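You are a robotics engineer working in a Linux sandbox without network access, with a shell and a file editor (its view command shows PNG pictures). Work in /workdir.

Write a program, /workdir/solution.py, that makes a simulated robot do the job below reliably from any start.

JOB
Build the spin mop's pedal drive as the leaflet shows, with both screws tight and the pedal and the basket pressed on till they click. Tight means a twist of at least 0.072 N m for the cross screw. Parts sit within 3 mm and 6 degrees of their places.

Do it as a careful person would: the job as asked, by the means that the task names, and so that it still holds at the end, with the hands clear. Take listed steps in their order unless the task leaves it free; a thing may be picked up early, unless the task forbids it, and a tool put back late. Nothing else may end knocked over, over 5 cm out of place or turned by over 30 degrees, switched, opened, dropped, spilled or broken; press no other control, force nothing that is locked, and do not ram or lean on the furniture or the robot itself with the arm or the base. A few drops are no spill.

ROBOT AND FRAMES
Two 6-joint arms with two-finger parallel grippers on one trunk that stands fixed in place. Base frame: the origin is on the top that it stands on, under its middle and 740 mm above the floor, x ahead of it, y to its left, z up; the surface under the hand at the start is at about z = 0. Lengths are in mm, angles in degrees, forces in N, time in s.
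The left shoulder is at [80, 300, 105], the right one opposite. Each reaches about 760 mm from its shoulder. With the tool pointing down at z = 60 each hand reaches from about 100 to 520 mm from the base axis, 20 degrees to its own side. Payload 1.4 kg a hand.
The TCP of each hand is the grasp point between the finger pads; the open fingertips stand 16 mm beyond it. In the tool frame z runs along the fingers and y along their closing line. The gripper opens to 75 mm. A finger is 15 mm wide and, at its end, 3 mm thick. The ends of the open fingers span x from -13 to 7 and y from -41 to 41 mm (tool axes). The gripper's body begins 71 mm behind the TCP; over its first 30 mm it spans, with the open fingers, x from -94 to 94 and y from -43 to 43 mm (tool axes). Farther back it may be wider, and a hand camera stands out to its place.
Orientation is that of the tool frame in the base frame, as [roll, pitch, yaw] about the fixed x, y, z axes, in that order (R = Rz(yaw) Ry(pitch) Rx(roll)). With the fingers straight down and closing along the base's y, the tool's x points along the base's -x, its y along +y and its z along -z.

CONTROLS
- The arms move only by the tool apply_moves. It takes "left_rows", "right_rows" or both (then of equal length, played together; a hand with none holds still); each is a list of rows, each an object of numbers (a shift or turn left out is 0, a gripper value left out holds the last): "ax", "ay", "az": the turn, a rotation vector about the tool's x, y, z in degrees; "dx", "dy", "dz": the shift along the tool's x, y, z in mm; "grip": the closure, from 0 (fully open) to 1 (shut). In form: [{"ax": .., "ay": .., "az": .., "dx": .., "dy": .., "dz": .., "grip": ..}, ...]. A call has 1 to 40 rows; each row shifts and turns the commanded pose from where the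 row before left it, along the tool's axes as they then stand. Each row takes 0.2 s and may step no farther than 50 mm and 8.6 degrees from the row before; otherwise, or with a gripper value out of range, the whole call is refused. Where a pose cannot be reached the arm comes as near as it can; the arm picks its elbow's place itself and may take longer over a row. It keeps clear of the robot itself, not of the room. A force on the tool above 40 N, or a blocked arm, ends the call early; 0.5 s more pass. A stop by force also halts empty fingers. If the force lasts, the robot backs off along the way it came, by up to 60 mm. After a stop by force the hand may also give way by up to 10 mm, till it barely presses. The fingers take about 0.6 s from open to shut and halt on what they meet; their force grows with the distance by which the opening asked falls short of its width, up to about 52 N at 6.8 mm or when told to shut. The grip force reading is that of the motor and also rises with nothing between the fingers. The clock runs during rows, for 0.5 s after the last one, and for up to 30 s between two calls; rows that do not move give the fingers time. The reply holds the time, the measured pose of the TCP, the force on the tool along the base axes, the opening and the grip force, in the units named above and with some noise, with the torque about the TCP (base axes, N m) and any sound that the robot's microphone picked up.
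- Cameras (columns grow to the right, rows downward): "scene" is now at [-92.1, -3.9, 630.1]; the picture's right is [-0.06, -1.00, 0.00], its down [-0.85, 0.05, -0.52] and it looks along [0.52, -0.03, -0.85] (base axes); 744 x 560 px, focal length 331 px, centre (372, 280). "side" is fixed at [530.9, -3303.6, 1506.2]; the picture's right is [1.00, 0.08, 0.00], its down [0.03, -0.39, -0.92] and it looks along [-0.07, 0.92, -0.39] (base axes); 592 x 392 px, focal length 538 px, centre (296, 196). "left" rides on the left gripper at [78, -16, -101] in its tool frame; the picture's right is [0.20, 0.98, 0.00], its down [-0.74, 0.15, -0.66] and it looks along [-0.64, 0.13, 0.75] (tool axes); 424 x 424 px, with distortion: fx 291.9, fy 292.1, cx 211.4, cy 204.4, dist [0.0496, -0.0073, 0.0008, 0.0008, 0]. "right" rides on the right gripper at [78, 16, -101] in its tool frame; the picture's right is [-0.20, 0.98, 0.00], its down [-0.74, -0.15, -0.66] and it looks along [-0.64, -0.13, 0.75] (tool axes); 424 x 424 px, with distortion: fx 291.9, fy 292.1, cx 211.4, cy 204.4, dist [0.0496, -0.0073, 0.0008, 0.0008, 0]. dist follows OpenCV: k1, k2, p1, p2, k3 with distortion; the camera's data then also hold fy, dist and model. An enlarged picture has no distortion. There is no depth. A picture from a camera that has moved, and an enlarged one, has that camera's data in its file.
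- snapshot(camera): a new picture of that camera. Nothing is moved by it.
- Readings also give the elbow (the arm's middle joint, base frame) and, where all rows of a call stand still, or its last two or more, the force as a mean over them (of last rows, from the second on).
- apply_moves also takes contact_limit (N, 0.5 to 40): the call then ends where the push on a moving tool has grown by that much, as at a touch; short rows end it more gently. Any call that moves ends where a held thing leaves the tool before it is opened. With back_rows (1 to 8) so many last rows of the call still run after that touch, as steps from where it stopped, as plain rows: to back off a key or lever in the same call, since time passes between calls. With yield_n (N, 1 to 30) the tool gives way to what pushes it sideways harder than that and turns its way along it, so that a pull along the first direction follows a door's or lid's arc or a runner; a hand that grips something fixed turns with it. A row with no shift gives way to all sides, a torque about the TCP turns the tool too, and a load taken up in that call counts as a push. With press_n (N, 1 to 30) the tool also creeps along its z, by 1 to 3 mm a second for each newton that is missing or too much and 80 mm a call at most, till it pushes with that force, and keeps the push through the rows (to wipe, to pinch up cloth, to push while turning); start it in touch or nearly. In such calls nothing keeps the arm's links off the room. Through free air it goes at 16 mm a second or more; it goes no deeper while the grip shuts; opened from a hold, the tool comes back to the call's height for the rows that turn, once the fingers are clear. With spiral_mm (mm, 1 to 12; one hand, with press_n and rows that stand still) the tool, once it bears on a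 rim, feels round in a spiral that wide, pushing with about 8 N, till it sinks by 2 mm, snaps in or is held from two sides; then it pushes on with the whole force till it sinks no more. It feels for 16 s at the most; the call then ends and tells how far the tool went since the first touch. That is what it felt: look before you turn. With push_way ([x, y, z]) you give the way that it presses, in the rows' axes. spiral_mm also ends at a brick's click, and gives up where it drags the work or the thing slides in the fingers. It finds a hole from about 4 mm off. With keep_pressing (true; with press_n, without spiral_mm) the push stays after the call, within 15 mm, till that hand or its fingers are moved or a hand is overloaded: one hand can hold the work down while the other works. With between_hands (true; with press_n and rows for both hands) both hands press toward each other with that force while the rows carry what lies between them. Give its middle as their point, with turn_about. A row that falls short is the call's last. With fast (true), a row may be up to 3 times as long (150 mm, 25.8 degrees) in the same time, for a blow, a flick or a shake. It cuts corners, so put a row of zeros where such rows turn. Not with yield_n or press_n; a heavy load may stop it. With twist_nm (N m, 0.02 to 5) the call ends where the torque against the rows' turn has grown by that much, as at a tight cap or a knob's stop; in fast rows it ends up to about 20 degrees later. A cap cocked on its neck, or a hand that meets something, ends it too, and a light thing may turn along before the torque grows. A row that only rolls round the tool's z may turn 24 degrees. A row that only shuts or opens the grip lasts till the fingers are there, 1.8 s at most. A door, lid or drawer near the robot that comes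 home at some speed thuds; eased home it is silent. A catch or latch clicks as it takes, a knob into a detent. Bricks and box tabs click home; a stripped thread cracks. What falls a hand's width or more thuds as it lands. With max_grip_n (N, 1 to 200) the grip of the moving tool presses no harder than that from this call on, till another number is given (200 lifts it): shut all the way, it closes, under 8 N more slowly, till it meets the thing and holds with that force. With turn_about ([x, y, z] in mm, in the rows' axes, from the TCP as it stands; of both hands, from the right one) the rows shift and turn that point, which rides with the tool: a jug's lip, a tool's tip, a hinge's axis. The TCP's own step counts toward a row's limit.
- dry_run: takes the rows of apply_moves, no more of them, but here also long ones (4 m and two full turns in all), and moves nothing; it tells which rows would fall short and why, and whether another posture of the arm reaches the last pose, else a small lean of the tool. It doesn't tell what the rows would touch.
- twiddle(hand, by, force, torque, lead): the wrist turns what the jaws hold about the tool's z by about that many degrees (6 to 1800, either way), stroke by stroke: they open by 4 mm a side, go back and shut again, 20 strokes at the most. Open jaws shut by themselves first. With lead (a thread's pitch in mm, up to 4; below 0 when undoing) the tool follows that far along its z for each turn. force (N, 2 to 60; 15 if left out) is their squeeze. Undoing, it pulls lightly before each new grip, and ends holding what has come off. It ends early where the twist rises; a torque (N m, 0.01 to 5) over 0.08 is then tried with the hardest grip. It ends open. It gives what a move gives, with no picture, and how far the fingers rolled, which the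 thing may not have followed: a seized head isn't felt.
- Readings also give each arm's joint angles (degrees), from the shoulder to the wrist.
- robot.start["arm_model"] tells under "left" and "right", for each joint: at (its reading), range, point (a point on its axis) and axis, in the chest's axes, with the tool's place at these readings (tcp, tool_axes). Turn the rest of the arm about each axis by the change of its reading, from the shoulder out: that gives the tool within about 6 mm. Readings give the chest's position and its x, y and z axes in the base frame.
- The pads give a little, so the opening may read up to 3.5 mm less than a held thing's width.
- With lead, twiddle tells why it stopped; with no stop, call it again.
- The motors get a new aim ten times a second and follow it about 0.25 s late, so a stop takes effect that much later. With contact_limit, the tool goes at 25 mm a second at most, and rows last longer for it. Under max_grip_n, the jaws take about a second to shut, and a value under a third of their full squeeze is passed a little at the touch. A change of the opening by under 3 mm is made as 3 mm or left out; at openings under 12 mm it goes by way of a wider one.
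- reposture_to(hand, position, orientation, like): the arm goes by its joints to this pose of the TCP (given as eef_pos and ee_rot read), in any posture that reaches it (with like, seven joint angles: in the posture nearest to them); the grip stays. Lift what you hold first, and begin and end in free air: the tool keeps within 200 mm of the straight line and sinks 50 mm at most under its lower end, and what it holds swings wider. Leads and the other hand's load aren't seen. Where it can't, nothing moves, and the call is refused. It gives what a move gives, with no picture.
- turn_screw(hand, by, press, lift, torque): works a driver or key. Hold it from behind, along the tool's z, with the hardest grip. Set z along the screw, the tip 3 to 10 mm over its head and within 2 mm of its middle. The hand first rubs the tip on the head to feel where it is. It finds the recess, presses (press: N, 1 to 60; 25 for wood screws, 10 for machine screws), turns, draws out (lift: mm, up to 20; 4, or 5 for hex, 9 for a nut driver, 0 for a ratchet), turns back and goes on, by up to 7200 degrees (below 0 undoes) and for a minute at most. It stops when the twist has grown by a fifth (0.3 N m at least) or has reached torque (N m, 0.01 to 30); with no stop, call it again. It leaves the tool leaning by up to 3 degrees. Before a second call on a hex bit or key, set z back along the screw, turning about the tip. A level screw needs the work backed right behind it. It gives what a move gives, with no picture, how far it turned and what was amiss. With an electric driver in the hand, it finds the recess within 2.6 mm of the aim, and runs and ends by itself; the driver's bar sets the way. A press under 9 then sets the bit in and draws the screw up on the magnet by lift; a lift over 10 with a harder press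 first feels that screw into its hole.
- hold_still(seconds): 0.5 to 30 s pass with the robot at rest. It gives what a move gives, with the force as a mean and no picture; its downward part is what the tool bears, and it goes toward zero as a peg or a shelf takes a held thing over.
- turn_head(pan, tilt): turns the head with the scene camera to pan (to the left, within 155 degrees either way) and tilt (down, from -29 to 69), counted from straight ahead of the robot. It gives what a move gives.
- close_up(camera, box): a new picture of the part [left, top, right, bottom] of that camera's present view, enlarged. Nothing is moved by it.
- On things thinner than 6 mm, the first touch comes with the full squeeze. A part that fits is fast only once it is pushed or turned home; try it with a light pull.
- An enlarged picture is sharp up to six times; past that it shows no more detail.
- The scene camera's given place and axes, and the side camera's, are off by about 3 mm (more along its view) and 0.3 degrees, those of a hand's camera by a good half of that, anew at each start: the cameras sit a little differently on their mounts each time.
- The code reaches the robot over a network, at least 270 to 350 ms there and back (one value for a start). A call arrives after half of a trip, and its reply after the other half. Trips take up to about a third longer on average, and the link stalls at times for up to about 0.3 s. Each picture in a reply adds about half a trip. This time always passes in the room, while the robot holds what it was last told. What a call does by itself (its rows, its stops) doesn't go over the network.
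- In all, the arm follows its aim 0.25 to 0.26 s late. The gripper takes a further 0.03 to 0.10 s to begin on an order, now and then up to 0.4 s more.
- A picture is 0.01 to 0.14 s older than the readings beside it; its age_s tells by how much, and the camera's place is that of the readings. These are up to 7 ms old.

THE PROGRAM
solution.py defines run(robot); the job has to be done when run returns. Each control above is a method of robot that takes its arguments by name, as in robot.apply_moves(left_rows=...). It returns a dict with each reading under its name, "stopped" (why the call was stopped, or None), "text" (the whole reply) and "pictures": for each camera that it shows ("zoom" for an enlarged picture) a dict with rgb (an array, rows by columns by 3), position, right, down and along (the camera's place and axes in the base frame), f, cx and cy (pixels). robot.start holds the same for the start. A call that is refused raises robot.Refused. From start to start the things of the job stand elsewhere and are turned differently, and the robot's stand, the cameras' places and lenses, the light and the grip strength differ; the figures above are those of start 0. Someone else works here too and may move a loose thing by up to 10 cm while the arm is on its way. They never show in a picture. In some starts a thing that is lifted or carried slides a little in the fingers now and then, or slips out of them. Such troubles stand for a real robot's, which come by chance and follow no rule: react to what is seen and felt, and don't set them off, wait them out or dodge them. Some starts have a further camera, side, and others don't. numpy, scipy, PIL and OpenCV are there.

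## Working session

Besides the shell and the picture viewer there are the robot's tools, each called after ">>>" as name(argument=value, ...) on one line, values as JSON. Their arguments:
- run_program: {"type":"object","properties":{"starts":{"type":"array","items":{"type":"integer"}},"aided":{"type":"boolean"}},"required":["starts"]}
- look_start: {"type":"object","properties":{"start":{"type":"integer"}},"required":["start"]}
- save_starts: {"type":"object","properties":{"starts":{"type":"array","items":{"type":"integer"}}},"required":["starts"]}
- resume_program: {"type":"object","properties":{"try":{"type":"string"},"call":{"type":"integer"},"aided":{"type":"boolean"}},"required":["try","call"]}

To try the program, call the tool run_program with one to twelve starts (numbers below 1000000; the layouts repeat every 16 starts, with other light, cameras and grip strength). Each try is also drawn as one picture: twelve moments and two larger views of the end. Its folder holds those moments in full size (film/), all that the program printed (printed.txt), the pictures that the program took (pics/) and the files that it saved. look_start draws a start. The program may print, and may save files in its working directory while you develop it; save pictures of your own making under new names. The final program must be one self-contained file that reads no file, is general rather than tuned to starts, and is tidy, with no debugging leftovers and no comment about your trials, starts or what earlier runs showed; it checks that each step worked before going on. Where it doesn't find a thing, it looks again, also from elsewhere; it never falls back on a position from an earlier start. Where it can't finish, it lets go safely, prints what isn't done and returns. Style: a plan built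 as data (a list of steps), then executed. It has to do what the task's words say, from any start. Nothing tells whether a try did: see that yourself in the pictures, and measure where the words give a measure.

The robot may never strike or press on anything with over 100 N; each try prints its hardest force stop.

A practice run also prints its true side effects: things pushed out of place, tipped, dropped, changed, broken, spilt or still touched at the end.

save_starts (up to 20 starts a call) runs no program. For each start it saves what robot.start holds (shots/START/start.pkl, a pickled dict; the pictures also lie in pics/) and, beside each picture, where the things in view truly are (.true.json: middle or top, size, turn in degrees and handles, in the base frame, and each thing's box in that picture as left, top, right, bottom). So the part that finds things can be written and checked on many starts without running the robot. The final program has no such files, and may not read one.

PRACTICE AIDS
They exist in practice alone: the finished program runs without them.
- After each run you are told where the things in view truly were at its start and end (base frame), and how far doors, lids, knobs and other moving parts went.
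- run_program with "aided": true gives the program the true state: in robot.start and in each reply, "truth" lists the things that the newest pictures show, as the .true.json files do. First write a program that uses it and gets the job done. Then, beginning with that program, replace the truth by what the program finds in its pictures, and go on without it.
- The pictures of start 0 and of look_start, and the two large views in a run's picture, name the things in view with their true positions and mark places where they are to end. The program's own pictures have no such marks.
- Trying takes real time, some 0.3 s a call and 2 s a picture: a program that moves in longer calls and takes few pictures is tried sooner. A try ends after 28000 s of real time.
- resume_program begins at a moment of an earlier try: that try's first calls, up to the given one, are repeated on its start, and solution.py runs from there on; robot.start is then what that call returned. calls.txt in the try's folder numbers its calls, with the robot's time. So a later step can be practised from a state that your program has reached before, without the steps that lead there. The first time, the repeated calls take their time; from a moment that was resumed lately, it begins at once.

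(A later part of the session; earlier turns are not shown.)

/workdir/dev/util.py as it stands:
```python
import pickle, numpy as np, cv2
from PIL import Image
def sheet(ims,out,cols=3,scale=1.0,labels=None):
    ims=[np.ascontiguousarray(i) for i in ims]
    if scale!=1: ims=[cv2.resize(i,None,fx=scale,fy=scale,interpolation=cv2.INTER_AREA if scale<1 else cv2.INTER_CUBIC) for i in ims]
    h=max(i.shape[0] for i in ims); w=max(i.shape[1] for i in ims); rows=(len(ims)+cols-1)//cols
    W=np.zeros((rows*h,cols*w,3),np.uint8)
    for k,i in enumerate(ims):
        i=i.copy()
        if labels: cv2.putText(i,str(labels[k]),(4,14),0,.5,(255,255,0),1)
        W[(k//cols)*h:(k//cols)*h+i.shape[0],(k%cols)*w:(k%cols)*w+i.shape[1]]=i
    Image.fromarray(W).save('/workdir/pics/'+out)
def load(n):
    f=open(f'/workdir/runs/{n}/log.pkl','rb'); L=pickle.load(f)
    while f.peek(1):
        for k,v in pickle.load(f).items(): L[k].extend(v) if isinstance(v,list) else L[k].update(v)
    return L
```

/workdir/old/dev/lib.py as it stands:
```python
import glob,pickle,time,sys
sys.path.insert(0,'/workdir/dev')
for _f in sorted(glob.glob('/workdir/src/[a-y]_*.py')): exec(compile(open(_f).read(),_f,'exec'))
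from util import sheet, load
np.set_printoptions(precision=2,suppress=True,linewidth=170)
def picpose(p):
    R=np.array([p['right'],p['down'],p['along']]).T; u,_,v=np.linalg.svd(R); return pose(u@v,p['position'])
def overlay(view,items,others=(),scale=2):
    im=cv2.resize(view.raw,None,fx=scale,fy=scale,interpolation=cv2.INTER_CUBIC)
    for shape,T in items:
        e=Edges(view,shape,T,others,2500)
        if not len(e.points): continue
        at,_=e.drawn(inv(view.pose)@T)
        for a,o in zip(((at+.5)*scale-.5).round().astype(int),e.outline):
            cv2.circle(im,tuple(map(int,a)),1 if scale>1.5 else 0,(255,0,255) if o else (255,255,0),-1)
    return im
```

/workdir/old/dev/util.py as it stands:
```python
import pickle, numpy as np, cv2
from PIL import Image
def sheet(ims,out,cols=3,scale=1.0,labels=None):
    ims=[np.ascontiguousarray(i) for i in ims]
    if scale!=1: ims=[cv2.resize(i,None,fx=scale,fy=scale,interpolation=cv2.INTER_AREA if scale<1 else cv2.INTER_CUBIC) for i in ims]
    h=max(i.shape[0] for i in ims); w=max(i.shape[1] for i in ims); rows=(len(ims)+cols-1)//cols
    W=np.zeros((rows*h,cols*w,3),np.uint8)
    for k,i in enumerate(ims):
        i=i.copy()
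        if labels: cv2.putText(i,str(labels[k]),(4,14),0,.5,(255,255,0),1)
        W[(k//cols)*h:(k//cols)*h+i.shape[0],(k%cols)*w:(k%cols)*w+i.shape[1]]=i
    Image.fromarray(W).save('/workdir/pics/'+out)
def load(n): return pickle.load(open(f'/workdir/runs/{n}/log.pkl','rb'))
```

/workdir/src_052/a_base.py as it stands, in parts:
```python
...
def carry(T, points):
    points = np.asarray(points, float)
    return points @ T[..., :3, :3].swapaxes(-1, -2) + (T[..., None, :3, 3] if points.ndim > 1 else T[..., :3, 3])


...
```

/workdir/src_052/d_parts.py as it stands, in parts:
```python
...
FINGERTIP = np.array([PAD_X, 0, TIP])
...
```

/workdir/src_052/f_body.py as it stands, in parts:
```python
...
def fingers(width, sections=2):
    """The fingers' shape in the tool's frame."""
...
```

View /workdir/pics/a.png

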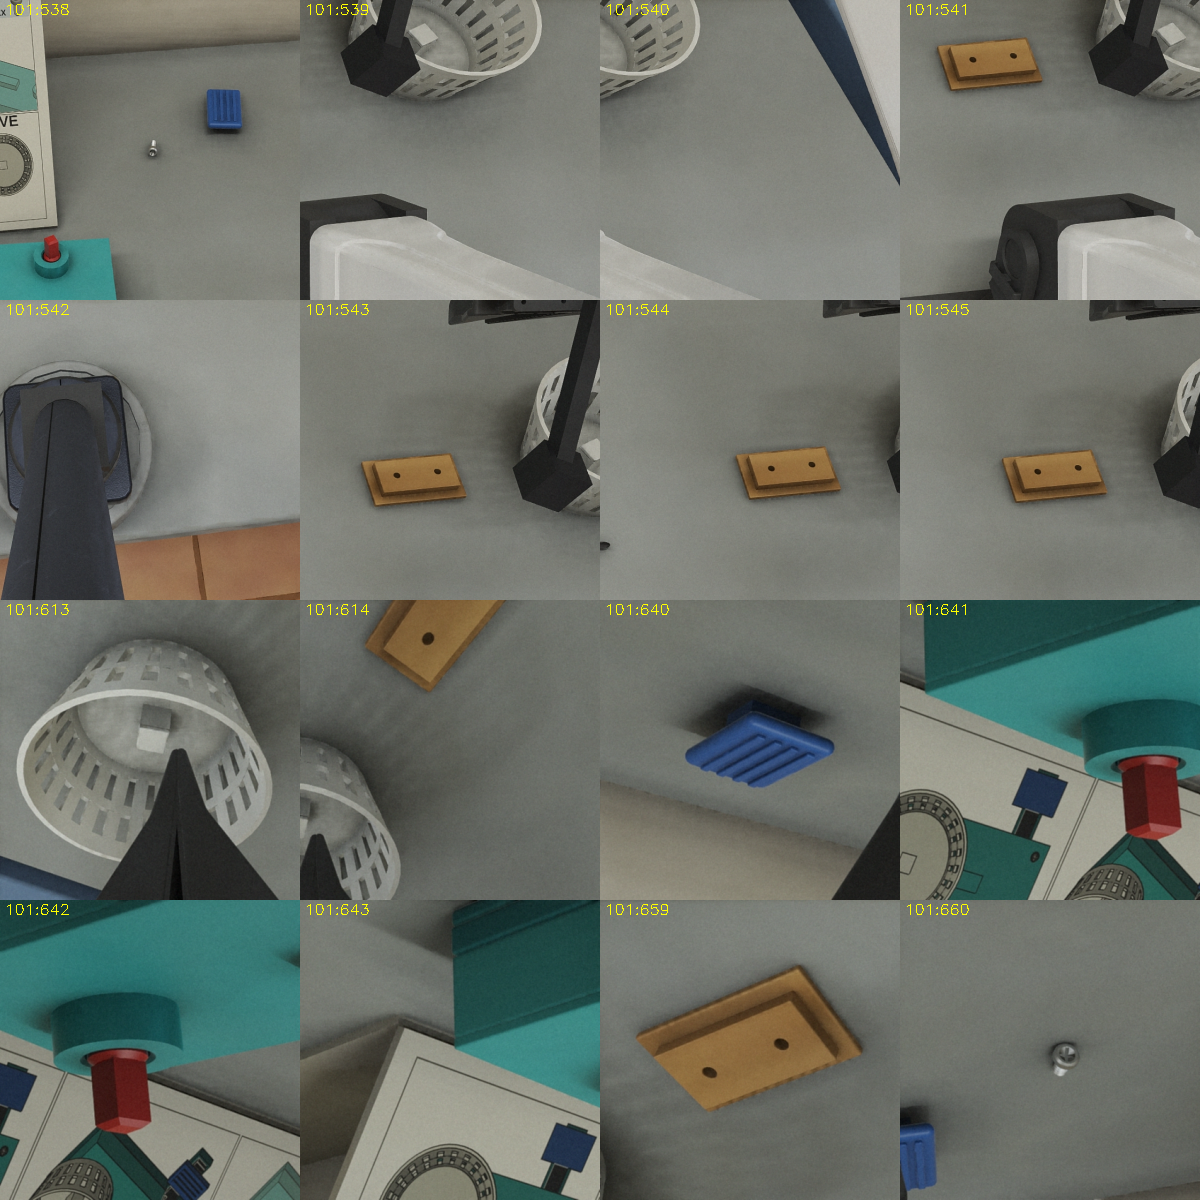

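```bash
cd /workdir/dev && bash lg.sh 049_start62 510 556 all; bash lg.sh 048_start34 985 1005 all; bash lg.sh 048_start35 780 800 all; cat hook.py | head -90; cat ../src/g_model.py
```

```text
[514 754s] fit left cover 0.97/0.85 sh0.89 d [ 2. -2.5 -0.6] r [0.1 0. 2.1]
[514 754s] under 0.95 13.40 13.19 0.09
[514 754s] === STATE 7 screw 1 wall 31.1
[514 754s] screw 1 direct inf relay 16.86
[520 766s] fit right screw 1 0.87/0.84 sh1.00 d [-1.8 -1.4 -0.1] r [-2.7 -0. -1. ]
[522 769s] fit right screw 1 0.88/0.81 sh1.00 d [ 0.2 0.9 -0.5] r [-1.7 -0.5 -0.2]
[524 774s] settled after 2
[529 781s] pick miss [-1.02 -0.46 -5.78]
[530 783s] closed 0.0
[534 788s] TROUBLE the fingers missed the screw 1 
[537 794s] screw 1 direct inf relay 19.08
[541 799s] fit right screw 1 0.92/0.87 sh1.00 d [ 1.9 0.3 -0.7] r [-0.1 0.9 -0.8]
[543 802s] fit right screw 1 0.89/0.84 sh1.00 d [ 0.8 0.1 -0.8] r [-0.5 0.3 -0.2]
[543 802s] settled after 0
[551 814s] pick miss [2.76 0.49 3.55]
[552 815s] closed 8.2
[554 817s] fit right screw 1 (held) 1.00/0.89 sh0.59 d [-0.5 -0.7 0.8] r [ 0.8 -0.3 5. ]
[985 1515s] fit left cover 0.95/0.84 sh0.35 d [0. 1.9 0.4] r [0.2 0.6 1.6]
[986 1515s] fit left screw 1 0.84/0.82 sh0.68 d [-0.9 1.1 0.3] r [ 1. 0.9 -1.5]
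[986 1515s] seated? [-0.3 -0.3 -0. -0.1 0.6 -1. ]
[986 1515s] === STATE 8 screw 2 wall 60.9
[986 1515s] screw 2 direct 19.11 relay 19.10
[990 1524s] fit left screw 2 0.83/0.76 sh1.00 d [1.7 0.6 0.8] r [-2.8 2. 0. ]
[990 1524s] fit left screw 2 0.83/0.77 sh1.00 d [0. 0.1 0.2] r [ 1.2 -0.4 -0.3]
[990 1524s] fit left screw 2 0.83/0.76 sh1.00 d [1.7 0.6 0.8] r [-2.9 2. 0. ]
[992 1527s] fit left screw 2 0.73/0.77 sh1.00 d [-0.7 -0.1 0.3] r [ 1.4 -0. -0.4]
[992 1527s] fit left screw 2 0.75/0.78 sh1.00 d [0. 0. 0.1] r [ 1.5 -0.4 -0.3]
[992 1527s] fit left screw 2 0.73/0.77 sh1.00 d [-0.7 -0.1 0.3] r [ 1.4 -0. -0.4]
[995 1534s] settled after 3
[1001 1543s] pick miss [0.31 0.82 2.68]
[1002 1545s] closed 2.9
[783 1138s] dry right hand would fall short: row 12, 16 (row 12: the arm would meet the robot's body; short by 6.0 mm and 0.0 degrees; no clear posture reaches the last pose from here)
[783 1138s] BARRED right 11 11 [ 74. -16. 53. -23. -7. -103.]
[783 1138s] screw 1 direct inf relay 25.49
[787 1146s] fit right screw 1 0.58/0.61 sh1.00 d [-0.2 -0. -2.6] r [-1. 1.1 2. ]
[787 1146s] fit right screw 1 0.60/0.63 sh1.00 d [ 0. -0. -0.1] r [-1.4 -0.1 0.3]
[787 1146s] fit right screw 1 0.58/0.61 sh1.00 d [-0.2 -0. -2.6] r [-1. 1.1 2. ]
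[788 1146s] fit right screw 1 0.71/0.74 sh1.00 d [-0.2 0. -3.8] r [-1.6 2.4 2.4]
[788 1146s] fit right screw 1 0.69/0.74 sh1.00 d [-0. 0. -0.] r [-4.5 0.2 1. ]
[788 1146s] fit right screw 1 0.71/0.74 sh1.00 d [-0.2 0. -3.8] r [-1.6 2.4 2.4]
[790 1150s] fit right screw 1 0.72/0.65 sh0.95 d [ 0.4 -0.6 -0.1] r [-0.1 2.2 -1.5]
[790 1150s] fit right screw 1 0.73/0.63 sh0.96 d [-0. -0. 0.] r [-0. 0.1 -0. ]
[790 1150s] fit right screw 1 0.72/0.65 sh0.95 d [ 0.4 -0.6 -0.1] r [-0.1 2.2 -1.5]
[792 1155s] settled after 2
[798 1163s] pick miss [-1.09 -0.25 -3.63]
[799 1164s] closed 0.0
# ---------------------------------------------------------------- DEV HOOK
import pickle as _pk, time as _time, base64 as _b64, zlib as _zl, traceback as _tb
np.set_printoptions(precision=2, suppress=True, linewidth=200)
class _Dev:
    n = 0; t = 0; fits = []; calls = []; states = {}; log = None; truth = []; pics = {}; reads = {}; last = None; cap = 1e9; wall = 1e9; t0 = _time.time()
class _Cap(BaseException): pass
def say(*a):
    if _Dev.log is None: _Dev.log = open('log.txt', 'w')
    print(f'[{_Dev.n} {_Dev.t:.0f}s]', *a, file=_Dev.log, flush=True)
class _Spy:
    def __init__(s, robot): s._r, s.start, s.Refused = robot, robot.start, robot.Refused
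    def __getattr__(s, name):
        def call(**k):
            if _Dev.t > _Dev.cap or _time.time() - _Dev.t0 > 60 * _Dev.wall: raise _Cap()
            if len(_Dev.pics) > 20: _save()
            r = getattr(s._r, name)(**k); _Dev.n += 1; _Dev.t = r.get('t', _Dev.t)
            if name == 'dry_run':
                if 'every row' not in r['text']: say('  dry', r['text'][:200])
            elif name != 'close_up':
                _Dev.calls.append((_Dev.n, name, {a: b for a, b in k.items() if 'rows' not in a}, {a: b for a, b in r.items() if a not in ('pictures', 'truth')}))
                odd = {a: b for a, b in r.items() if b and a not in ('t', 'text', 'pictures', 'truth', 'stops so far') and not a.startswith(('left_', 'right_', 'chest', 'head')) and 'allow a turn' not in a}
                if odd: say('  reply', name, odd)
            else:
                r['pictures']['zoom']['n'] = _Dev.n; _Dev.pics[_Dev.n] = cv2.imencode('.jpg', r['pictures']['zoom']['rgb'], [cv2.IMWRITE_JPEG_QUALITY, 93, cv2.IMWRITE_JPEG_SAMPLING_FACTOR, cv2.IMWRITE_JPEG_SAMPLING_FACTOR_444])[1]
                if 'truth' in r: _Dev.truth.append((_Dev.n, r['truth'])); _Dev.last = r['truth']
                _Dev.reads[_Dev.n] = dict({a: b for a, b in r.items() if a not in ('pictures', 'truth')}, cam={a: b for a, b in r['pictures']['zoom'].items() if a != 'rgb'})
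            return r
        return call
_view_init = View.__init__
def _vi(self, picture, *a, **k):
    _view_init(self, picture, *a, **k); self.n = picture.get('n', -1)
View.__init__ = _vi
_fitted = Bench.fitted
def _f(self, view, thing, starts, reach, spread, *a, **k):
    f = _fitted(self, view, thing, starts, reach, spread, *a, **k)
    if view.size[0] < 800:
        arm = self.arms.get(view.camera)
        _Dev.fits.append(dict(n=view.n, name=thing.name, cam=view.camera, f=view.f, centre=view.centre, pose=view.pose, white=view.white, covers=[c.astype(np.float32) for c in view.covers],
            starts=np.array(starts), reach=reach, spread=spread, found=f.pose, merit=(f.outline, f.edges, f.share), held=isinstance(thing.parent, Arm),
            axes=thing.parent.pose[:3, :3] if thing.parent else np.eye(3), others=[(t.name, t.pose) for t in self.known(thing)], hand=arm and (arm.width, arm.pose)))
        c = thing.kind.shape.centre; d = carry(f.pose, c) - carry(starts[0], c); r = degrees(Rotation.from_matrix(f.pose[:3, :3] @ starts[0][:3, :3].T).as_rotvec())
        if isinstance(thing.parent, Arm): d, r = d @ thing.parent.pose[:3, :3], r @ thing.parent.pose[:3, :3]
        if view.camera != 'scene' or f.merit > .55: say(f'  fit {view.camera} {thing.name}{" (held)" if isinstance(thing.parent, Arm) else ""} {f.outline:.2f}/{f.edges:.2f} sh{f.share:.2f} d', d.round(1), 'r', r.round(1))
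    return f
Bench.fitted = _f
_send = Arm.send
def _s(self, aims, *a, **k):
    ok = _send(self, aims, *a, **k); _Dev.calls and _Dev.calls[-1][2].update(hand=self.hand, aim=aims[-1], q=self.q, rows=len(aims), tool=self.pose); return ok
Arm.send = _s
def _dump(b, label):
    try: _dump0(b, label)
    except Exception: say('DUMP FAILED', _tb.format_exc())
def _dump0(b, label):
    key = lambda p: None if p is None else ('arm', p.hand) if isinstance(p, Arm) else ('thing', p.name)
    plain = lambda o, *skip: {k: v for k, v in vars(o).items() if k not in skip}
    _Dev.states[label] = _pk.dumps(dict(n=_Dev.n, model=plain(b.model, 'sightings'), sightings=[vars(s) for s in b.model.sightings], clutter=np.packbits(b.clutter.taken),
        arms={h: dict(plain(a, 'robot', 'model', 'load', 'reply', 'grasp', 'pressed'), load=a.load and a.load.name, grasp=a.grasp and (a.grasp.width,a.grasp.centre,a.grasp.force)) for h, a in b.arms.items()},
        things={k: dict(plain(t, 'kind', 'parent'), parent=key(t.parent), lie=t.kind.lie) for k, t in b.things.items()},
        lenses={k: dict(f=v.f, cx=v.centre[0] + .5, cy=v.centre[1] + .5, size=v.size, white=v.white) for k, v in b.lenses.items()},
        rest=plain(b, 'robot', 'model', 'clutter', 'arms', 'things', 'lenses', 'plan', 'body')))
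    say('=== STATE', label, 'wall', round((_time.time() - _Dev.t0) / 60, 1))
def _restore(cls, robot, blob):
    S = _pk.loads(blob); b = cls.__new__(cls); b.robot = robot; _Dev.n = S['n']
    b.model = Calibration.__new__(Calibration); vars(b.model).update(S['model']); b.model.sightings = [Sighting(**s) for s in S['sightings']]
    b.clutter = Clutter(); b.clutter.taken = np.unpackbits(S['clutter'])[:b.clutter.taken.size].reshape(Clutter.SIZE) > 0
    b.clutter.apart = cv2.distanceTransform((~b.clutter.taken).astype(np.uint8), cv2.DIST_L2, 5).clip(0, 250) * Clutter.CELL
    b.lenses = {k: View(dict(v, rgb=np.zeros((*v['size'][::-1], 3), np.uint8)), np.eye(4), v['white']) for k, v in S['lenses'].items()}
    table = kinds(); b.things = {k: Thing(k, table[k.rstrip(' 12')]) for k in S['things']}; b.arms = {}
    for h, a in S['arms'].items():
        arm = b.arms[h] = Arm(robot, h, b.model); vars(arm).update(a); arm.load = b.things.get(a['load']); arm.grasp = a.get('grasp') and Grasp((a['grasp']+(None,))[1], 0, a['grasp'][0], ())
    for k, t in S['things'].items():
        vars(b.things[k]).update(t); b.things[k].kind.lie = t.get('lie', b.things[k].kind.lie); p = t['parent']; b.things[k].parent = p and (b.arms if p[0] == 'arm' else b.things)[p[1]]
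    vars(b).update(S['rest']); b.plan = PLAN; b.body = Obstacles([(KEEP_OUT, np.eye(4))], ((), ()), Clutter()); return b
def _save():
    _pk.dump(dict(fits=_Dev.fits, calls=_Dev.calls, states=_Dev.states, truth=_Dev.truth, pics=_Dev.pics, reads=_Dev.reads), open('log.pkl', 'ab'))
    for k in ('fits', 'calls', 'states', 'truth', 'pics', 'reads'): getattr(_Dev, k).clear()
def _guard(f):
    def run(robot):
        t0 = _time.process_time()
        try: f(_Spy(robot))
        except _Cap: say('TIME CAP'); print('TIME CAP')
        except Exception: say(_tb.format_exc()); print(_tb.format_exc().strip().split(chr(10))[-1])
        say('cpu', _time.process_time() - t0, 'rss', __import__('resource').getrusage(0).ru_maxrss >> 10); _save()
    return run
# ---------------------------------------------------------------- calibration

@dataclass
class Sighting:
    """A thing's pose in a camera's frame and its covariance, with the arm's joints and the side that their play was on.
    'spot' numbers the thing's place on the table; 'lie' is its pose in that place's frame."""
    camera: str
    q: np.ndarray
    slack: np.ndarray
    local: np.ndarray
    covariance: np.ndarray
    spot: int
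    lie: np.ndarray


class Calibration:
    """The errors of both arms and of the cameras, estimated together with the places of the things seen at rest."""
    OFFSETS, FOOT, MOUNT, PLAY = slice(0, 6), slice(6, 12), slice(12, 18), slice(18, 24)
    ARM_DOUBT = np.r_[radians([1.5, 3, 3, 3, 3, 3]), doubt(14, [0.5, 0.5, 0.1]), doubt(0.4, 0.2), radians([0.06] * 6)]
    ARM_GUESS = np.r_[np.zeros(18), radians([0.11, 0.02, 0.02, 0.02, 0.02, 0.02])]
    WOBBLE = doubt(0.45, 0.13)
    HOME = radians([0, 25, -13, -12, 0, 0])

    def __init__(self, start):
        self.head = picture_pose(start["pictures"]["scene"])
        self.mounts = {hand: inv(read_pose(start, hand)) @ picture_pose(start["pictures"][hand]) for hand in SIDES}
        self.guess = np.r_[self.ARM_GUESS, self.ARM_GUESS, np.zeros(6)]
        self.doubt = np.r_[self.ARM_DOUBT, self.ARM_DOUBT, doubt([3, 3, 5], 0.3)]
        self.x, self.sightings, self.eyes = self.guess.copy(), [], {hand: [] for hand in SIDES}

    def errors(self, hand, x=None):
        return (self.x if x is None else x)[0 if hand == "left" else 24:][:24]

    def foot(self, hand, x=None):
        return foot_of(hand) @ from_twist(self.errors(hand, x)[self.FOOT])

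    def offsets(self, hand, slack, x=None):
        errors = self.errors(hand, x)
        return errors[self.OFFSETS] + errors[self.PLAY] * slack

    def frames(self, hand, q, slack=0, x=None):
        return chain(self.foot(hand, x), q + self.offsets(hand, slack, x))

    def mount(self, hand, x=None):
        return from_twist(self.errors(hand, x)[self.MOUNT]) @ self.mounts[hand]

    def camera(self, name, q=None, slack=0, x=None):
        if name == "scene":
            return self.head @ from_twist((self.x if x is None else x)[48:54])
        return self.frames(name, q, slack, x)[-1] @ self.mount(name, x)

    def add_mount(self, hand, eye):
        """Takes in a measurement of where a hand's camera sits on its tool."""
        self.eyes[hand].append(eye)
        self.mounts[hand][:3, 3] = np.median(self.eyes[hand], axis=0)

    def new_spot(self, T, spread):
        """Opens a place on the table near the pose T, within so many mm, and gives its number."""
        place = [T[0, 3], T[1, 3], yaw_of(T)]
        self.x, self.guess = np.r_[self.x, place], np.r_[self.guess, place]
        self.doubt = np.r_[self.doubt, spread, spread, spread / 50]
        return (len(self.x) - 54) // 3 - 1

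    def spot(self, number, x=None):
        return flat(*(self.x if x is None else x)[54:].reshape(-1, 3)[number].T)

    def add(self, sighting):
        """Takes the sighting in, and gives the thing's pose as the camera that saw it has it."""
        self.sightings.append(sighting)
        self.solve()
        resting = self.spot(sighting.spot) @ sighting.lie
        seen = self.camera(sighting.camera, sighting.q, sighting.slack) @ sighting.local
        wobble = np.diag(self.WOBBLE ** 2)
        return resting @ from_twist(wobble @ np.linalg.solve(wobble + sighting.covariance, to_twist(inv(resting) @ seen)))

    def solve(self):
        groups = []
        for name in {s.camera for s in self.sightings}:
            own = [s for s in self.sightings if s.camera == name]
            wobble = np.diag(self.WOBBLE ** 2)
            groups.append((name, *(np.array([getattr(s, key) for s in own]) for key in ("q", "slack", "local", "spot", "lie")),
                           np.linalg.inv(np.linalg.cholesky([s.covariance + wobble for s in own]))))

        def misses(x):
            rows = [(weights @ to_twist(inv(self.spot(spots, x) @ lies) @ self.camera(name, q, slack, x) @ local)[..., None])[..., 0]
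                    for name, q, slack, local, spots, lies, weights in groups]
            home = [(self.frames(hand, self.HOME, 0, x)[-1] - chain(foot_of(hand), self.HOME)[-1])[:3, 3] / 4 for hand in SIDES]
            return np.concatenate(rows + [np.concatenate(home)[None]])

        for _ in range(6):
            miss = misses(self.x)
            J = np.stack([(misses(self.x + 1e-3 * nudge) - miss) * 1e3 for nudge in np.diag(self.doubt)], -1)
            prior, step = (self.x - self.guess) / self.doubt, np.zeros(len(self.x))
            for again in range(4):
                left = miss + J @ step
                weight = 1 / (1 + (left ** 2).mean(1) / 4) if again else np.ones(len(miss))
                A, b = (J * np.sqrt(weight)[:, None, None]).reshape(-1, len(step)), (miss * np.sqrt(weight)[:, None]).ravel()
                step = -np.linalg.solve(A.T @ A + np.eye(len(step)), A.T @ b + prior)
            self.x = self.x + step * self.doubt
            if np.abs(step[:54]).max() < 0.3:
                break
```

```bash
cd /workdir/dev && cat > t99.py <<'E'
from lib import *
def show(run,a,b):
    L=load(run); print(run)
    for n,name,k,r in L['calls']:
        if a<=n<=b and 'q' in k:
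            h=k['hand']; T=k['tool']
            low=carry(T,fingers(r[h+'_width']).corners)[:,2].min()
            print(n,k['rows'],'q',degrees(k['q']).round(1),'q-aim',degrees(k['q']-k['aim']).round(2),'tip',carry(T,FINGERTIP).round(1),'low %.1f'%low,'F',r[h+'_contact_force'],'w',r[h+'_width'])
if __name__=='__main__':
  for a in sys.argv[1:]:
    run,r=a.split(':'); show(run,*map(int,r.split('-')))
E
python t99.py 049_start62:521-531 049_start62:542-552 048_start35:791-799 048_start35:966-975 048_start34:995-1002
```

```text
049_start62
521 6 q [ 17.    3.   34.4 -29.9  -3.1  17.6] q-aim [-0.04  0.68 -0.5   0.27  0.1   0.24] tip [ 247.9 -265.5   16. ] low 16.4 F [3.6, 3.1, -1.0] w 19.9
523 7 q [ 17.2   3.1  34.3 -29.8  -2.6  17.5] q-aim [ 0.12  0.2  -0.13  0.04 -0.61 -0.02] tip [ 247.8 -264.3   16. ] low 16.5 F [-0.8, 0.4, 0.4] w 19.9
524 7 q [ 17.2   3.1  34.4 -29.9  -2.4  17.4] q-aim [ 0.06  0.18 -0.06 -0.09 -0.58 -0.05] tip [ 247.5 -263.5   15.8] low 16.3 F [0.3, 0.4, -0.4] w 19.9
525 3 q [ 17.2   3.8  34.4 -29.9  -2.4  17.3] q-aim [-0.04 -0.62 -0.06 -0.1  -0.23  0.01] tip [ 246.6 -263.8   13.7] low 14.2 F [0.4, 1.3, 0.8] w 19.9
526 3 q [ 17.2   5.2  34.3 -29.8  -2.3  17.3] q-aim [-0.01 -0.37 -0.17  0.08 -0.19 -0.01] tip [ 244.1 -264.4    9.8] low 10.2 F [-1.3, -1.2, 0.2] w 19.9
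527 3 q [ 17.2   6.2  34.3 -29.7  -2.3  17.2] q-aim [ 0.04 -0.55 -0.19  0.2  -0.17 -0.1 ] tip [ 242.2 -264.9    6.8] low 7.2 F [-0.8, -1.2, 2.9] w 19.9
528 3 q [ 17.3   6.4  34.1 -29.5  -2.3  17.3] q-aim [ 0.07 -1.57 -0.35  0.45 -0.15 -0.08] tip [ 241.8 -265.1    7. ] low 7.3 F [-2.7, -1.7, 6.5] w 19.9
529 1 q [ 17.3   6.3  34.1 -29.4  -2.3  17.3] q-aim [-0.02  0.07 -0.03  0.11 -0.02  0.02] tip [ 241.6 -264.9    7.1] low 7.5 F [-0.4, -0.8, 0.7] w 19.9
530 1 q [ 17.1   6.3  34.1 -29.2  -2.3  17.3] q-aim [-0.19  0.02 -0.01  0.37  0.    0.07] tip [ 240.5 -265.3    7.5] low 7.9 F [0.1, 0.2, -0.1] w 0.0
531 1 q [ 17.1   6.3  34.2 -29.2  -2.3  17.3] q-aim [-0.08  0.13 -0.02  0.04 -0.03  0.08] tip [ 240.5 -265.3    7.4] low 7.8 F [2.4, 0.4, 0.5] w 0.0
049_start62
542 6 q [ 11.3  -6.5  41.6 -37.2  -0.5  -1.4] q-aim [ 0.3   0.43 -0.43  0.36 -0.22 -0.14] tip [ 248.5 -263.4   16.1] low 16.7 F [1.4, -0.5, 1.2] w 19.0
544 3 q [ 11.3  -5.8  41.5 -37.1  -0.5  -1.3] q-aim [ 0.07 -0.7  -0.19  0.29  0.17  0.05] tip [ 247.5 -263.5   14.2] low 14.9 F [0.3, 0.2, 1.0] w 19.0
545 3 q [ 11.4  -4.4  41.5 -37.2  -0.6  -1.4] q-aim [ 0.17 -0.46 -0.23  0.24  0.11 -0.01] tip [ 245.7 -263.7    9.8] low 10.7 F [0.0, -0.9, 1.1] w 19.0
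546 3 q [ 11.2  -3.3  41.7 -37.3  -0.6  -1.3] q-aim [ 0.03 -0.54 -0.03  0.1   0.1   0.03] tip [ 243.1 -264.3    5.8] low 6.7 F [-0.9, 0.2, 0.5] w 19.0
547 3 q [ 11.3  -2.1  41.6 -37.1  -0.5  -1.3] q-aim [ 0.06 -0.47 -0.03  0.22  0.14  0.05] tip [ 240.7 -264.7    2.4] low 3.4 F [-1.1, 0.0, 0.5] w 19.0
548 3 q [ 11.2  -1.   41.7 -37.2  -0.5  -1.3] q-aim [-0.   -0.57 -0.04  0.18  0.18  0.07] tip [ 239.1 -265.    -1.1] low -0.1 F [-0.8, 0.6, 1.3] w 19.0
549 3 q [ 11.3  -0.6  41.5 -37.1  -0.5  -1.3] q-aim [ 0.06 -0.86 -0.21  0.28  0.2   0.06] tip [ 238.5 -265.1   -1.8] low -0.8 F [-0.5, -0.8, 4.1] w 19.0
550 3 q [ 11.3  -0.5  41.4 -37.   -0.5  -1.3] q-aim [ 0.09 -1.3  -0.4   0.43  0.21  0.08] tip [ 238.6 -265.1   -1.8] low -0.8 F [-0.6, 0.3, 5.0] w 19.0
551 1 q [ 11.4  -0.5  41.4 -37.   -0.5  -1.4] q-aim [ 0.1   0.05 -0.15  0.15 -0.01 -0.08] tip [ 238.5 -265.    -1.7] low -0.8 F [2.2, -0.1, 2.9] w 19.0
552 1 q [ 11.3  -0.5  41.4 -37.   -0.3  -1.3] q-aim [ 0.01  0.05 -0.16  0.15  0.19  0.01] tip [ 238.5 -264.5   -1.7] low -0.7 F [0.5, 0.4, 2.0] w 8.2
048_start35
791 7 q [ 69.4  -3.9  43.3 -26.5   6.7 -21.6] q-aim [ 0.19 -0.03  0.03 -0.16  0.37 -0.1 ] tip [  69.9 -156.3   16.2] low 15.8 F [0.7, 1.4, -0.3] w 19.1
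792 7 q [ 69.3  -3.9  43.3 -26.2   6.4 -21.5] q-aim [0.02 0.03 0.01 0.3  0.37 0.12] tip [  70.6 -157.7   16.4] low 16.1 F [1.1, 0.6, -0.4] w 19.1
793 3 q [ 69.2  -2.5  43.4 -26.3   6.3 -21.5] q-aim [-0.02 -0.47  0.05  0.08 -0.11  0.04] tip [  70.3 -159.7   13.4] low 13.0 F [0.1, 0.3, 1.8] w 19.1
794 3 q [ 69.2  -0.9  43.4 -26.4   6.4 -21.3] q-aim [-0.09 -0.3   0.1  -0.01 -0.09  0.24] tip [  69.5 -162.1   10. ] low 9.6 F [-1.4, 0.9, 1.4] w 19.1
795 3 q [ 69.3   0.8  43.4 -26.3   6.3 -21.4] q-aim [-0.03 -0.12  0.08  0.   -0.14  0.18] tip [  68.6 -164.5    6.9] low 6.5 F [-1.3, -0.3, 0.3] w 19.1
796 3 q [ 69.5   1.7  43.4 -26.3   6.2 -21.5] q-aim [ 0.22 -0.69  0.09  0.09 -0.26  0.03] tip [  68.  -166.4    5.2] low 4.7 F [-0.5, -2.8, 2.3] w 19.1
797 3 q [ 69.1   2.9  42.8 -25.8   6.3 -21.4] q-aim [-0.09 -0.93 -0.48  0.56 -0.14  0.07] tip [  68.2 -166.8    4.7] low 4.0 F [0.1, 0.1, 5.4] w 19.1
798 1 q [ 68.9   3.   42.7 -25.7   6.4 -21.3] q-aim [-0.06  0.02 -0.11  0.16  0.07  0.14] tip [  68.5 -166.7    5. ] low 4.4 F [-0.2, 0.7, 1.3] w 19.1
799 1 q [ 68.9   2.9  42.6 -25.    6.3 -21.2] q-aim [-0.08 -0.1  -0.21  0.86 -0.07  0.23] tip [  67.9 -168.6    6.9] low 6.3 F [0.6, 1.0, 0.8] w 0.0
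048_start35
966 7 q [ 77.4  14.5  34.  -16.5   2.3  -5.6] q-aim [-0.18 -0.25  0.11 -0.48 -0.23 -0.02] tip [  72.3 -173.1   15.1] low 13.7 F [-0.7, -0.5, 1.3] w 19.3
967 7 q [ 77.5  14.5  33.9 -16.2   2.4  -5.6] q-aim [-0.06 -0.19  0.02 -0.29 -0.25 -0.03] tip [  72.1 -173.8   16.2] low 14.7 F [-0.1, -1.1, 0.8] w 19.3
968 7 q [ 77.4  14.5  34.  -16.    2.4  -5.6] q-aim [-0.1  -0.23  0.13 -0.34 -0.27  0.01] tip [  71.9 -174.8   16.6] low 15.1 F [1.1, -0.1, -0.5] w 19.3
969 3 q [ 77.4  15.9  34.1 -16.5   2.3  -5.6] q-aim [ 0.05 -0.36 -0.14 -0.34 -0.44 -0.06] tip [  71.7 -176.1   12.5] low 11.0 F [-0.1, 0.1, 1.2] w 19.3
970 3 q [ 77.5  17.3  34.1 -16.5   2.3  -5.6] q-aim [ 0.07 -0.52 -0.12 -0.44 -0.47 -0.08] tip [  71.3 -177.8    9.8] low 8.2 F [-1.2, -1.1, 0.8] w 19.3
971 3 q [ 77.4  18.5  34.1 -16.5   2.3  -5.4] q-aim [-0.02 -0.9  -0.08 -0.46 -0.47  0.16] tip [  71.1 -180.     7.7] low 6.0 F [-1.2, 0.3, 0.9] w 19.3
972 3 q [ 77.3  20.3  34.  -16.5   2.3  -5.5] q-aim [-0.13 -0.63 -0.15 -0.39 -0.49  0.14] tip [  70.5 -182.6    4.7] low 2.9 F [0.6, 0.4, -1.3] w 19.3
973 3 q [ 77.4  21.1  33.8 -16.2   2.2  -5.5] q-aim [-0.09 -1.42 -0.46 -0.14 -0.58  0.07] tip [  70.6 -183.4    4.3] low 2.3 F [-0.3, 0.8, 3.3] w 19.3
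974 1 q [ 77.1  21.1  33.7 -16.3   2.2  -5.5] q-aim [-0.2   0.12 -0.31  0.41 -0.06 -0.01] tip [  71.2 -183.     4. ] low 2.1 F [-0.2, 0.7, 0.3] w 19.3
975 1 q [ 77.1  21.1  33.7 -16.1   2.2  -5.4] q-aim [-0.25  0.12 -0.32  0.63 -0.04  0.11] tip [  71.2 -183.6    4.8] low 2.9 F [0.1, 1.2, 1.0] w 2.4
048_start34
995 7 q [-84.1  32.6  -5.2 -26.3   7.5 -67.2] q-aim [ 0.06 -0.36  0.27  0.33  0.13 -0.08] tip [161.9 -70.6  12.1] low 12.2 F [-0.2, 1.8, -0.1] w 18.8
996 3 q [-84.   33.7  -5.4 -26.4   7.4 -67.2] q-aim [ 0.11 -0.64 -0.17  0.15  0.28 -0.01] tip [162.5 -69.8   6.1] low 6.3 F [-1.9, 4.5, 0.8] w 18.8
997 3 q [-84.1  34.3  -5.2 -26.6   7.5 -67.2] q-aim [ 0.08 -0.88 -0.   -0.11  0.31 -0.05] tip [162.6 -68.1   1.1] low 1.5 F [-0.7, 0.6, 1.1] w 18.8
998 3 q [-84.1  34.7  -5.5 -26.3   7.5 -67.1] q-aim [-0.01 -1.09 -0.25  0.08  0.31  0.02] tip [162.5 -68.3   0. ] low 0.3 F [0.6, 3.0, 1.6] w 18.8
999 3 q [-84.   35.   -5.7 -26.3   7.4 -67.2] q-aim [ 0.04 -1.29 -0.57  0.25  0.22  0.02] tip [162.3 -68.5  -1.4] low -1.1 F [-1.4, 1.6, 3.1] w 18.8
1000 3 q [-84.2  35.   -5.6 -26.2   7.4 -67.2] q-aim [-0.09 -1.6  -0.58  0.37  0.24 -0.02] tip [162.5 -67.9  -1.4] low -1.1 F [0.9, 2.9, 3.1] w 18.8
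1001 1 q [-84.3  34.9  -5.6 -26.3   7.5 -67.1] q-aim [-0.11 -0.58  0.04 -0.07  0.09  0.07] tip [162.3 -68.6  -0.9] low -0.6 F [0.2, -5.0, 2.3] w 18.6
1002 1 q [-84.2  35.1  -5.7 -26.3   7.5 -67.2] q-aim [ 0.03 -0.46 -0.07 -0.02  0.06 -0.06] tip [162.2 -68.9  -1.1] low -0.7 F [-0.4, -1.1, 0.4] w 2.9
```

```bash
cd /workdir/dev && cat ../src/f_body.py ../src/b_kin.py && sed -n '1,/def vantage/p' ../src/j_move.py; python v.py 049_start62 r520 r522 r541 r543
```

```text
# ---------------------------------------------------------------- the robot's body

FINGER = np.array([[14.9, -3.5, 3.0], [-14.1, -35.5, 7.7], [-61.0, -80.0, 28.0]])  # tool z, x of the slanted edge, thickness
STRAIGHT_EDGE, FINGERS_SEEM_NEARER = 6.5, 1.4
FOLDED = radians([0, -35, 25, -25, 0, 0])
MAST = [Solid(rect(-25, 25, -25, 25), rect(-190, -140, -25, 25), 0, 560, edged=False), slab(-50, 42, -45, 45, 25)]
ARM_BASE = [post(48, 110), slab(-42, 42, -104, 104, 6)]
KEEP_OUT = [Solid(ring(0, 0, 54, 8), ring(-120, 0, 46, 8), 0, 600, edged=False)] + MAST[1:] + [
    solid for y in (300, -300) for solid in (post(82, 165, 60, y), slab(18, 102, y - 104, y + 104, 6))]


def fingers(width, sections=2):
    """The fingers' shape in the tool's frame."""
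    solids = []
    for side, k in product((1, -1), range(sections)):
        outer, inner = (rect(far, STRAIGHT_EDGE, *sorted([side * width / 2, side * (width / 2 + thick)])) for _, far, thick in FINGER[k:k + 2])
        solids.append(Solid(inner, outer, FINGER[k + 1, 0], FINGER[k, 0]))
    return Shape(solids, "black", 0.6)


def gripper_balls(hand, width):
    """Balls that fill the gripper, in the tool's frame: x, y, z, radius and the room that each should have."""
    balls = []
    for z in (14.4, 11, 7, 2, -4, -11, -20, -32, -46):
        far, r = np.interp(-z, -FINGER[:, 0], FINGER[:, 1]), np.interp(-z, -FINGER[:, 0], FINGER[:, 2]) / 2
        xs = np.linspace(far + r, STRAIGHT_EDGE - r, 2 + int((STRAIGHT_EDGE - far - 2 * r) / (2.2 * r + 2)))
        balls += [(x, side * (width / 2 + r), z, r, 1.5 + r / 2) for x in xs for side in (1, -1)]
    balls += [(x, y, -85, 17, 8) for x in (-78, -52, -26, -2) for y in (-36, -12, 12, 36)]
    balls += [(-44, 0, -125, 38, 12), (-44, 0, -165, 42, 15), (78, -16 * SIDES[hand], -101, 20, 8)]
    return np.array(balls + [(x, -10 * SIDES[hand], -120, 14, 8) for x in (20, 50)])


def arm_balls(frames):
    """Balls that fill an arm from its shoulder to its wrist, for the frames that 'chain' gives."""
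    steps = np.linspace(0, 1, 6)[:, None]
    links = steps * LINKS[2], FOREARM - (1 - steps) * [205, 0, 0], [[55, 0, -30], [55, 0, -80]]
    centres = np.concatenate([carry(frame, points) for frame, points in zip(frames[1:4], links)], -2)
    return centres, np.array([50, 40, 36, 36, 42, 55, 48, 38, 34, 34, 38, 46, 42, 42.0])


def arm_outlines(frames, hand, width):
    """Clouds of points whose hulls cover what the arm hides in a picture."""
    star = unit(np.array([v for v in product((-1, 0, 1), repeat=3) if any(v)], float))
    centres, radii = arm_balls(frames)
    balls = gripper_balls(hand, width)
    centres, radii = np.r_[centres, carry(frames[-1], balls[:, :3])], np.r_[radii, balls[:, 3]] + 10
    last = len(centres) - 1
    groups = [[k, k + 1] for k in range(11)] + [range(14, last - 4), [11, 12, 13, last - 4, last - 3], [last - 2, last - 1, last]]
    clouds = [(centres[group, None] + radii[group, None, None] * star).reshape(-1, 3) for group in map(list, groups)]
    return clouds + [carry(foot_of(hand), solid.corners) for solid in ARM_BASE]


class Obstacles:
    """What a hand keeps clear of: the table, convex solids, the balls of the other arm and clutter of unknown shape."""

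    def __init__(self, placed, balls, clutter):
        planes = [np.resize(np.c_[s.normals, -s.offsets], (10, 4)) @ inv(T) for solids, T in placed for s in solids]
        self.planes, self.balls, self.clutter = np.array(planes, np.float32), balls, clutter

    def room(self, points, radii, over_table=True):
        """The free distance around each ball."""
        spots = points.reshape(-1, 3).astype(np.float32)
        low, high = spots.min(0), spots.max(0)
        least = (self.planes[..., :3] * np.where(self.planes[..., :3] > 0, low, high)).sum(2) + self.planes[..., 3]
        free = np.minimum(spots[:, 2] if over_table else 200, self.clutter.distance(spots))
        for planes in self.planes[least.max(1) < 80]:
            free = np.minimum(free, (planes[:, :3] @ spots.T + planes[:, 3:]).max(0))
        for centre, radius in zip(*self.balls):
            if norm(centre - centre.clip(low, high)) < radius + 80:
                free = np.minimum(free, norm(spots - centre, axis=1) - radius)
        return free.reshape(points.shape[:-1]) - radii


class Clutter:
    """A map of the places where something other than bare table or a known thing was seen."""
    CELL, CORNER, SIZE, HEIGHT = 4.0, np.array([-200.0, -900.0]), (300, 450), 33.0

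    def __init__(self):
        self.taken = np.zeros(self.SIZE, bool)
        self.apart = np.full(self.SIZE, 1e3, np.float32)
        self.cells = np.dstack([np.dstack(np.indices(self.SIZE)) * self.CELL + self.CORNER, np.full(self.SIZE, 10.0)])

    def update(self, view, strange, known):
        pixels = view.project(self.cells)
        seen = view.shows(pixels) & view.is_near(self.cells)
        explained = cv2.dilate(sample(known, pixels) * seen, np.ones((5, 5), np.uint8)) > 0
        self.taken = np.where(seen, sample(strange, pixels) > 0, self.taken) & ~explained
        self.apart = cv2.distanceTransform((~self.taken).astype(np.uint8), cv2.DIST_L2, 5).clip(0, 250) * self.CELL

    def distance(self, points):
        i, j = ((points[:, :2] - self.CORNER) / self.CELL).round().clip(0, np.array(self.SIZE) - 1).astype(int).T
        aside, above = self.apart[i, j] - self.CELL, points[:, 2] - self.HEIGHT
        return np.where((aside > 0) & (above > 0), np.hypot(aside, above), np.maximum(aside, above))


# ---------------------------------------------------------------- the arms' kinematics
# Joints: base yaw, shoulder, elbow, wrist pitch, wrist swing, roll. All zero: upper arm up, forearm level, tool down.

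SIDES = {"left": 1, "right": -1}
DOWN = np.diag([-1.0, 1.0, -1.0])
UPPER_ARM, FOREARM, WRIST_DROP = 264.0, np.array([245.0, 0.0, 60.0]), 74.0
WRIST_TO_TCP = np.array([-44.0, 0.0, -166.3])
LINKS = np.array([[0, 0, 105], [20, 0, 0], [0, 0, UPPER_ARM], FOREARM, [0, 0, -WRIST_DROP], [0, 0, 0]])
AXES = (2, 1, 1, 1, 0, 2)
LOWEST, HIGHEST = radians([-148, -88, -88, -178, -88, -118]), radians([148, 118, 85, -2, 88, 118])


def foot_of(hand):
    return shift(60, 300 * SIDES[hand])


def chain(foot, q):
    """The frames of the six joints and of the tool, for one posture or an array of them."""
    frames = [foot]
    for j in range(6):
        frames.append(frames[-1] @ pose(turn(AXES[j], q[..., j]), LINKS[j]))
    return frames[1:] + [frames[-1] @ pose(DOWN, WRIST_TO_TCP)]


def solve_joints(foot, tool):
    """The elbow-up posture for tool poses; not a number where they are too far away."""
    local = inv(foot) @ tool
    R = local[..., :3, :3] @ DOWN
    wrist = local[..., :3, 3] - R @ WRIST_TO_TCP - LINKS[0]
    yaw = np.arctan2(wrist[..., 1], wrist[..., 0])
    M = turn(2, -yaw) @ R
    pitch = np.arctan2(M[..., 0, 2], M[..., 2, 2])
    out = np.hypot(wrist[..., 0], wrist[..., 1]) - LINKS[1, 0] + WRIST_DROP * sin(pitch)
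    up = wrist[..., 2] + WRIST_DROP * cos(pitch)
    span = np.hypot(out, up)
    with np.errstate(invalid="ignore"):
        shoulder = np.arctan2(out, up) - np.arccos((UPPER_ARM ** 2 + span ** 2 - FOREARM @ FOREARM) / (2 * UPPER_ARM * span))
    elbow = wrap(np.arctan2(out - UPPER_ARM * sin(shoulder), up - UPPER_ARM * cos(shoulder))
                 - np.arctan2(FOREARM[0], FOREARM[2]) - shoulder)
    return np.stack([yaw, shoulder, elbow, pitch - shoulder - elbow, -np.arcsin(M[..., 1, 2].clip(-1, 1)),
                     np.arctan2(M[..., 1, 0], M[..., 1, 1])], -1)


def leeway(q):
    """How far postures stay from the joints' ends, from a stretched elbow and from having the wrist right over the foot;
    below zero where they cannot be had."""
    upper, fore, hand = np.split(np.cumsum(q[..., 1:4], -1), 3, -1)
    out = LINKS[1, 0] + UPPER_ARM * sin(upper) + FOREARM[0] * cos(fore) + FOREARM[2] * sin(fore) - WRIST_DROP * sin(hand)
    margins = np.concatenate([q - LOWEST, HIGHEST - q, q[..., 2:3] + radians(66), (out - 45) / 60], -1)
    return np.nan_to_num(margins.min(-1), nan=-1.0)


def read_pose(reply, hand):
    return pose(Rotation.from_euler("xyz", reply[hand + "_ee_rot"], degrees=True).as_matrix(), reply[hand + "_eef_pos"])


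def picture_pose(picture):
    u, _, v = np.linalg.svd(np.array([picture["right"], picture["down"], picture["along"]], float).T)
    return pose(u @ v, picture["position"])


# ---------------------------------------------------------------- finding ways for the arms

PAST_FINGERS = spin(radians(-17), 0)
ALL_ROUND = shift(np.array([0, 7, 0, -7, 0]), np.array([0, 0, 7, 0, -7]), -3)


class Barred(Trouble):
    """There is no way to a posture, or the robot would not take it."""


def strain(q):
    """How ill postures suit fine work; infinite where they cannot be had."""
    margin, cramped = degrees(leeway(q)), np.maximum(-q[..., 1] - 0.1, 0) * 4
    return np.where(margin > 2.5, 12 / np.maximum(margin, 1) + (q[..., 4] / 0.7) ** 2 + (q[..., 5] / 2.5) ** 2 + cramped ** 2, np.inf)


class Mover(Bench):
    """Takes the hands from place to place, clear of everything."""

    def __init__(self, robot):
        super().__init__(robot)
        self.dice, self.working = np.random.default_rng(0), "left"
        self.body = Obstacles([(KEEP_OUT, np.eye(4))], ((), ()), Clutter())

    def room(self, arm, obstacles, q, width, load=None):
        """The least room, beyond what it needs, that any part of the arm and of its load has in these postures.
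        The robot guards its own body by what the joints read, so that is heeded as well."""
        def around(frames, balls, obstacles):
            centres, radii = arm_balls(frames)
            points = np.concatenate([carry(frames[-1], balls[:, :3]), centres[..., 4:, :]], -2)
            return obstacles.room(points, np.r_[balls[:, 3] + balls[:, 4], radii[4:] + 12], obstacles is not self.body).min(-1)

        balls = gripper_balls(arm.hand, width)
        rooms = [around(chain(foot_of(arm.hand), q), balls[-21:], self.body)] + [150 * norm(q - posture, axis=-1) - 25 for posture in arm.banned]
        if load:
            balls = np.r_[balls, np.pad(carry(load.place, load.kind.hull), ((0, 0), (0, 2)))]
        return np.min(rooms + [around(self.model.frames(arm.hand, q), balls, obstacles)], axis=0)

    def margin(self, arm):
        return 12 + self.error(arm.hand) / 2

    def threaded(self, arm, postures):
        """A path through these postures, in steps that start and end gently."""
        dense = np.concatenate([np.linspace(a, b, 25)[1:] for a, b in zip(postures, postures[1:])])
        dense = gaussian_filter1d(np.r_[[postures[0]] * 4, dense, [postures[-1]] * 4], 1.0, axis=0, mode="nearest")
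        poses = self.model.frames(arm.hand, dense)[-1]
        steps = to_twist(inv(poses[:-1]) @ poses[1:])
        way = np.r_[0, np.cumsum(np.maximum(norm(steps[:, :3], axis=1) / 44, norm(steps[:, 3:], axis=1) / radians(7.5)))]
        speeds = next(v for v in (np.minimum(1, np.minimum(np.arange(n) + 1, n - np.arange(n)) / 4) for n in count(1)) if v.sum() >= way[-1])
        return np.array([np.interp(np.cumsum(speeds) / speeds.sum() * way[-1], way, joint) for joint in dense.T]).T

    def way_to(self, arm, goal, width):
        """A low path to a posture that keeps a margin, which shrinks near its ends; None if every path is blocked.
        If none of the usual paths will do, the best of them is bent at random for as long as that helps."""
        obstacles, margin, unsafe = self.obstacles(arm, planned=False), self.margin(arm), 1e4
        ends = np.array([arm.q, goal])
        end_room = self.room(arm, obstacles, ends, width, arm.load)
        end_places = self.model.frames(arm.hand, ends)[-1][:, :3, 3]

        def judged(vias):
            vias = np.clip(vias, LOWEST + 0.03, HIGHEST - 0.03)
            path = self.threaded(arm, [ends[0], *vias, ends[1]])
            dense = np.r_[path, (path + np.r_[[arm.q], path[:-1]]) / 2]
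            away = norm(self.model.frames(arm.hand, dense)[-1][:, None, :3, 3] - end_places, axis=2)
            room = self.room(arm, obstacles, dense, width, arm.load)
            lack = np.maximum(np.minimum(margin, (end_room + 0.15 * away - 1).min(1)) - room, 0)
            safe = arm.can_follow(path) and (room > np.minimum(margin / 3, (end_room + 0.03 * away - 3).min(1))).all()
            return norm(lack) + unsafe * (not safe), path, vias

        lifts = [ends - radians([0, angle, 0, -angle / 3, 0, 0]) for angle in (0, 7, 14, 24)]
        tucks = [lifts[2] + share * (FOLDED - lifts[2]) * [0, 1, 1, 1, 1, 0] for share in (0.35, 0.7, 1)]
        usual = lifts[1:] + [[lifts[2][0], *vias, lifts[2][1]] for vias in tucks] + tucks
        best = judged(lifts[0])
        for k in range(600):
            if best[0] == 0 or best[0] < unsafe and k > 120:
                break
            bend = self.dice.normal(0, self.dice.uniform(0.02, 0.3), 6) * (self.dice.random((len(best[2]), 1)) < 0.6)
            best = min(best, judged(usual[k] if k < len(usual) else best[2] + bend), key=lambda way: way[0])
        return best[1] if best[0] < unsafe else None

    def allowed_way(self, arm, goal, width, beyond=()):
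        """A free path to a posture, which the robot agrees to take, as it does the postures beyond it."""
        for _ in range(5):
            path = self.way_to(arm, goal, width)
            if path is None:
                break
            some = path[::-(len(path) // (40 - len(beyond)) + 1)][::-1]
            k = arm.first_refused(np.array([*some, *beyond]))
            if k is None:
                return path
            arm.banned.append([*some, *beyond][k])
            say('BARRED', arm.hand, k, len(some), degrees(arm.banned[-1]).round())
            if k >= len(some) or norm(some[k] - goal) < 0.15:
                break
        raise Barred(f"the {arm.hand} hand has no free way")

    def travel(self, arm, goal, width=None, then=None):
        """Takes the arm to a posture, after the other one has made way, provided that the tool can then go on through these poses."""
        if leeway(goal) < 0:
            raise Trouble(f"the {arm.hand} hand cannot reach that far")
        other = self.other(arm)
        if other.station is None and np.abs(other.q - FOLDED)[:4].max() > 0.2:
            self.park(other)
        if not arm.load:
            arm.refresh()
        beyond = () if then is None else [q for q in arm.joints_for(then) if leeway(q) > 0.02]
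        path = self.allowed_way(arm, goal, max(arm.width, width or 0), beyond)
        self.working = arm.hand
        arm.follow(path, None if arm.load else width)

    def park(self, arm, swing=0.0):
        goal = FOLDED + [swing, 0, 0, 0, 0, 0]
        if swing and self.room(arm, self.obstacles(arm, planned=False), goal, arm.width, arm.load) < 10:
            raise Trouble(f"the {arm.hand} arm cannot be swung aside")
        if np.abs(arm.q - goal).max() > 0.03:
            arm.follow(self.allowed_way(arm, goal, arm.width))

    def vantage(self, arm, point, distances, novelty=0.0, slants=(12, 62)):
```

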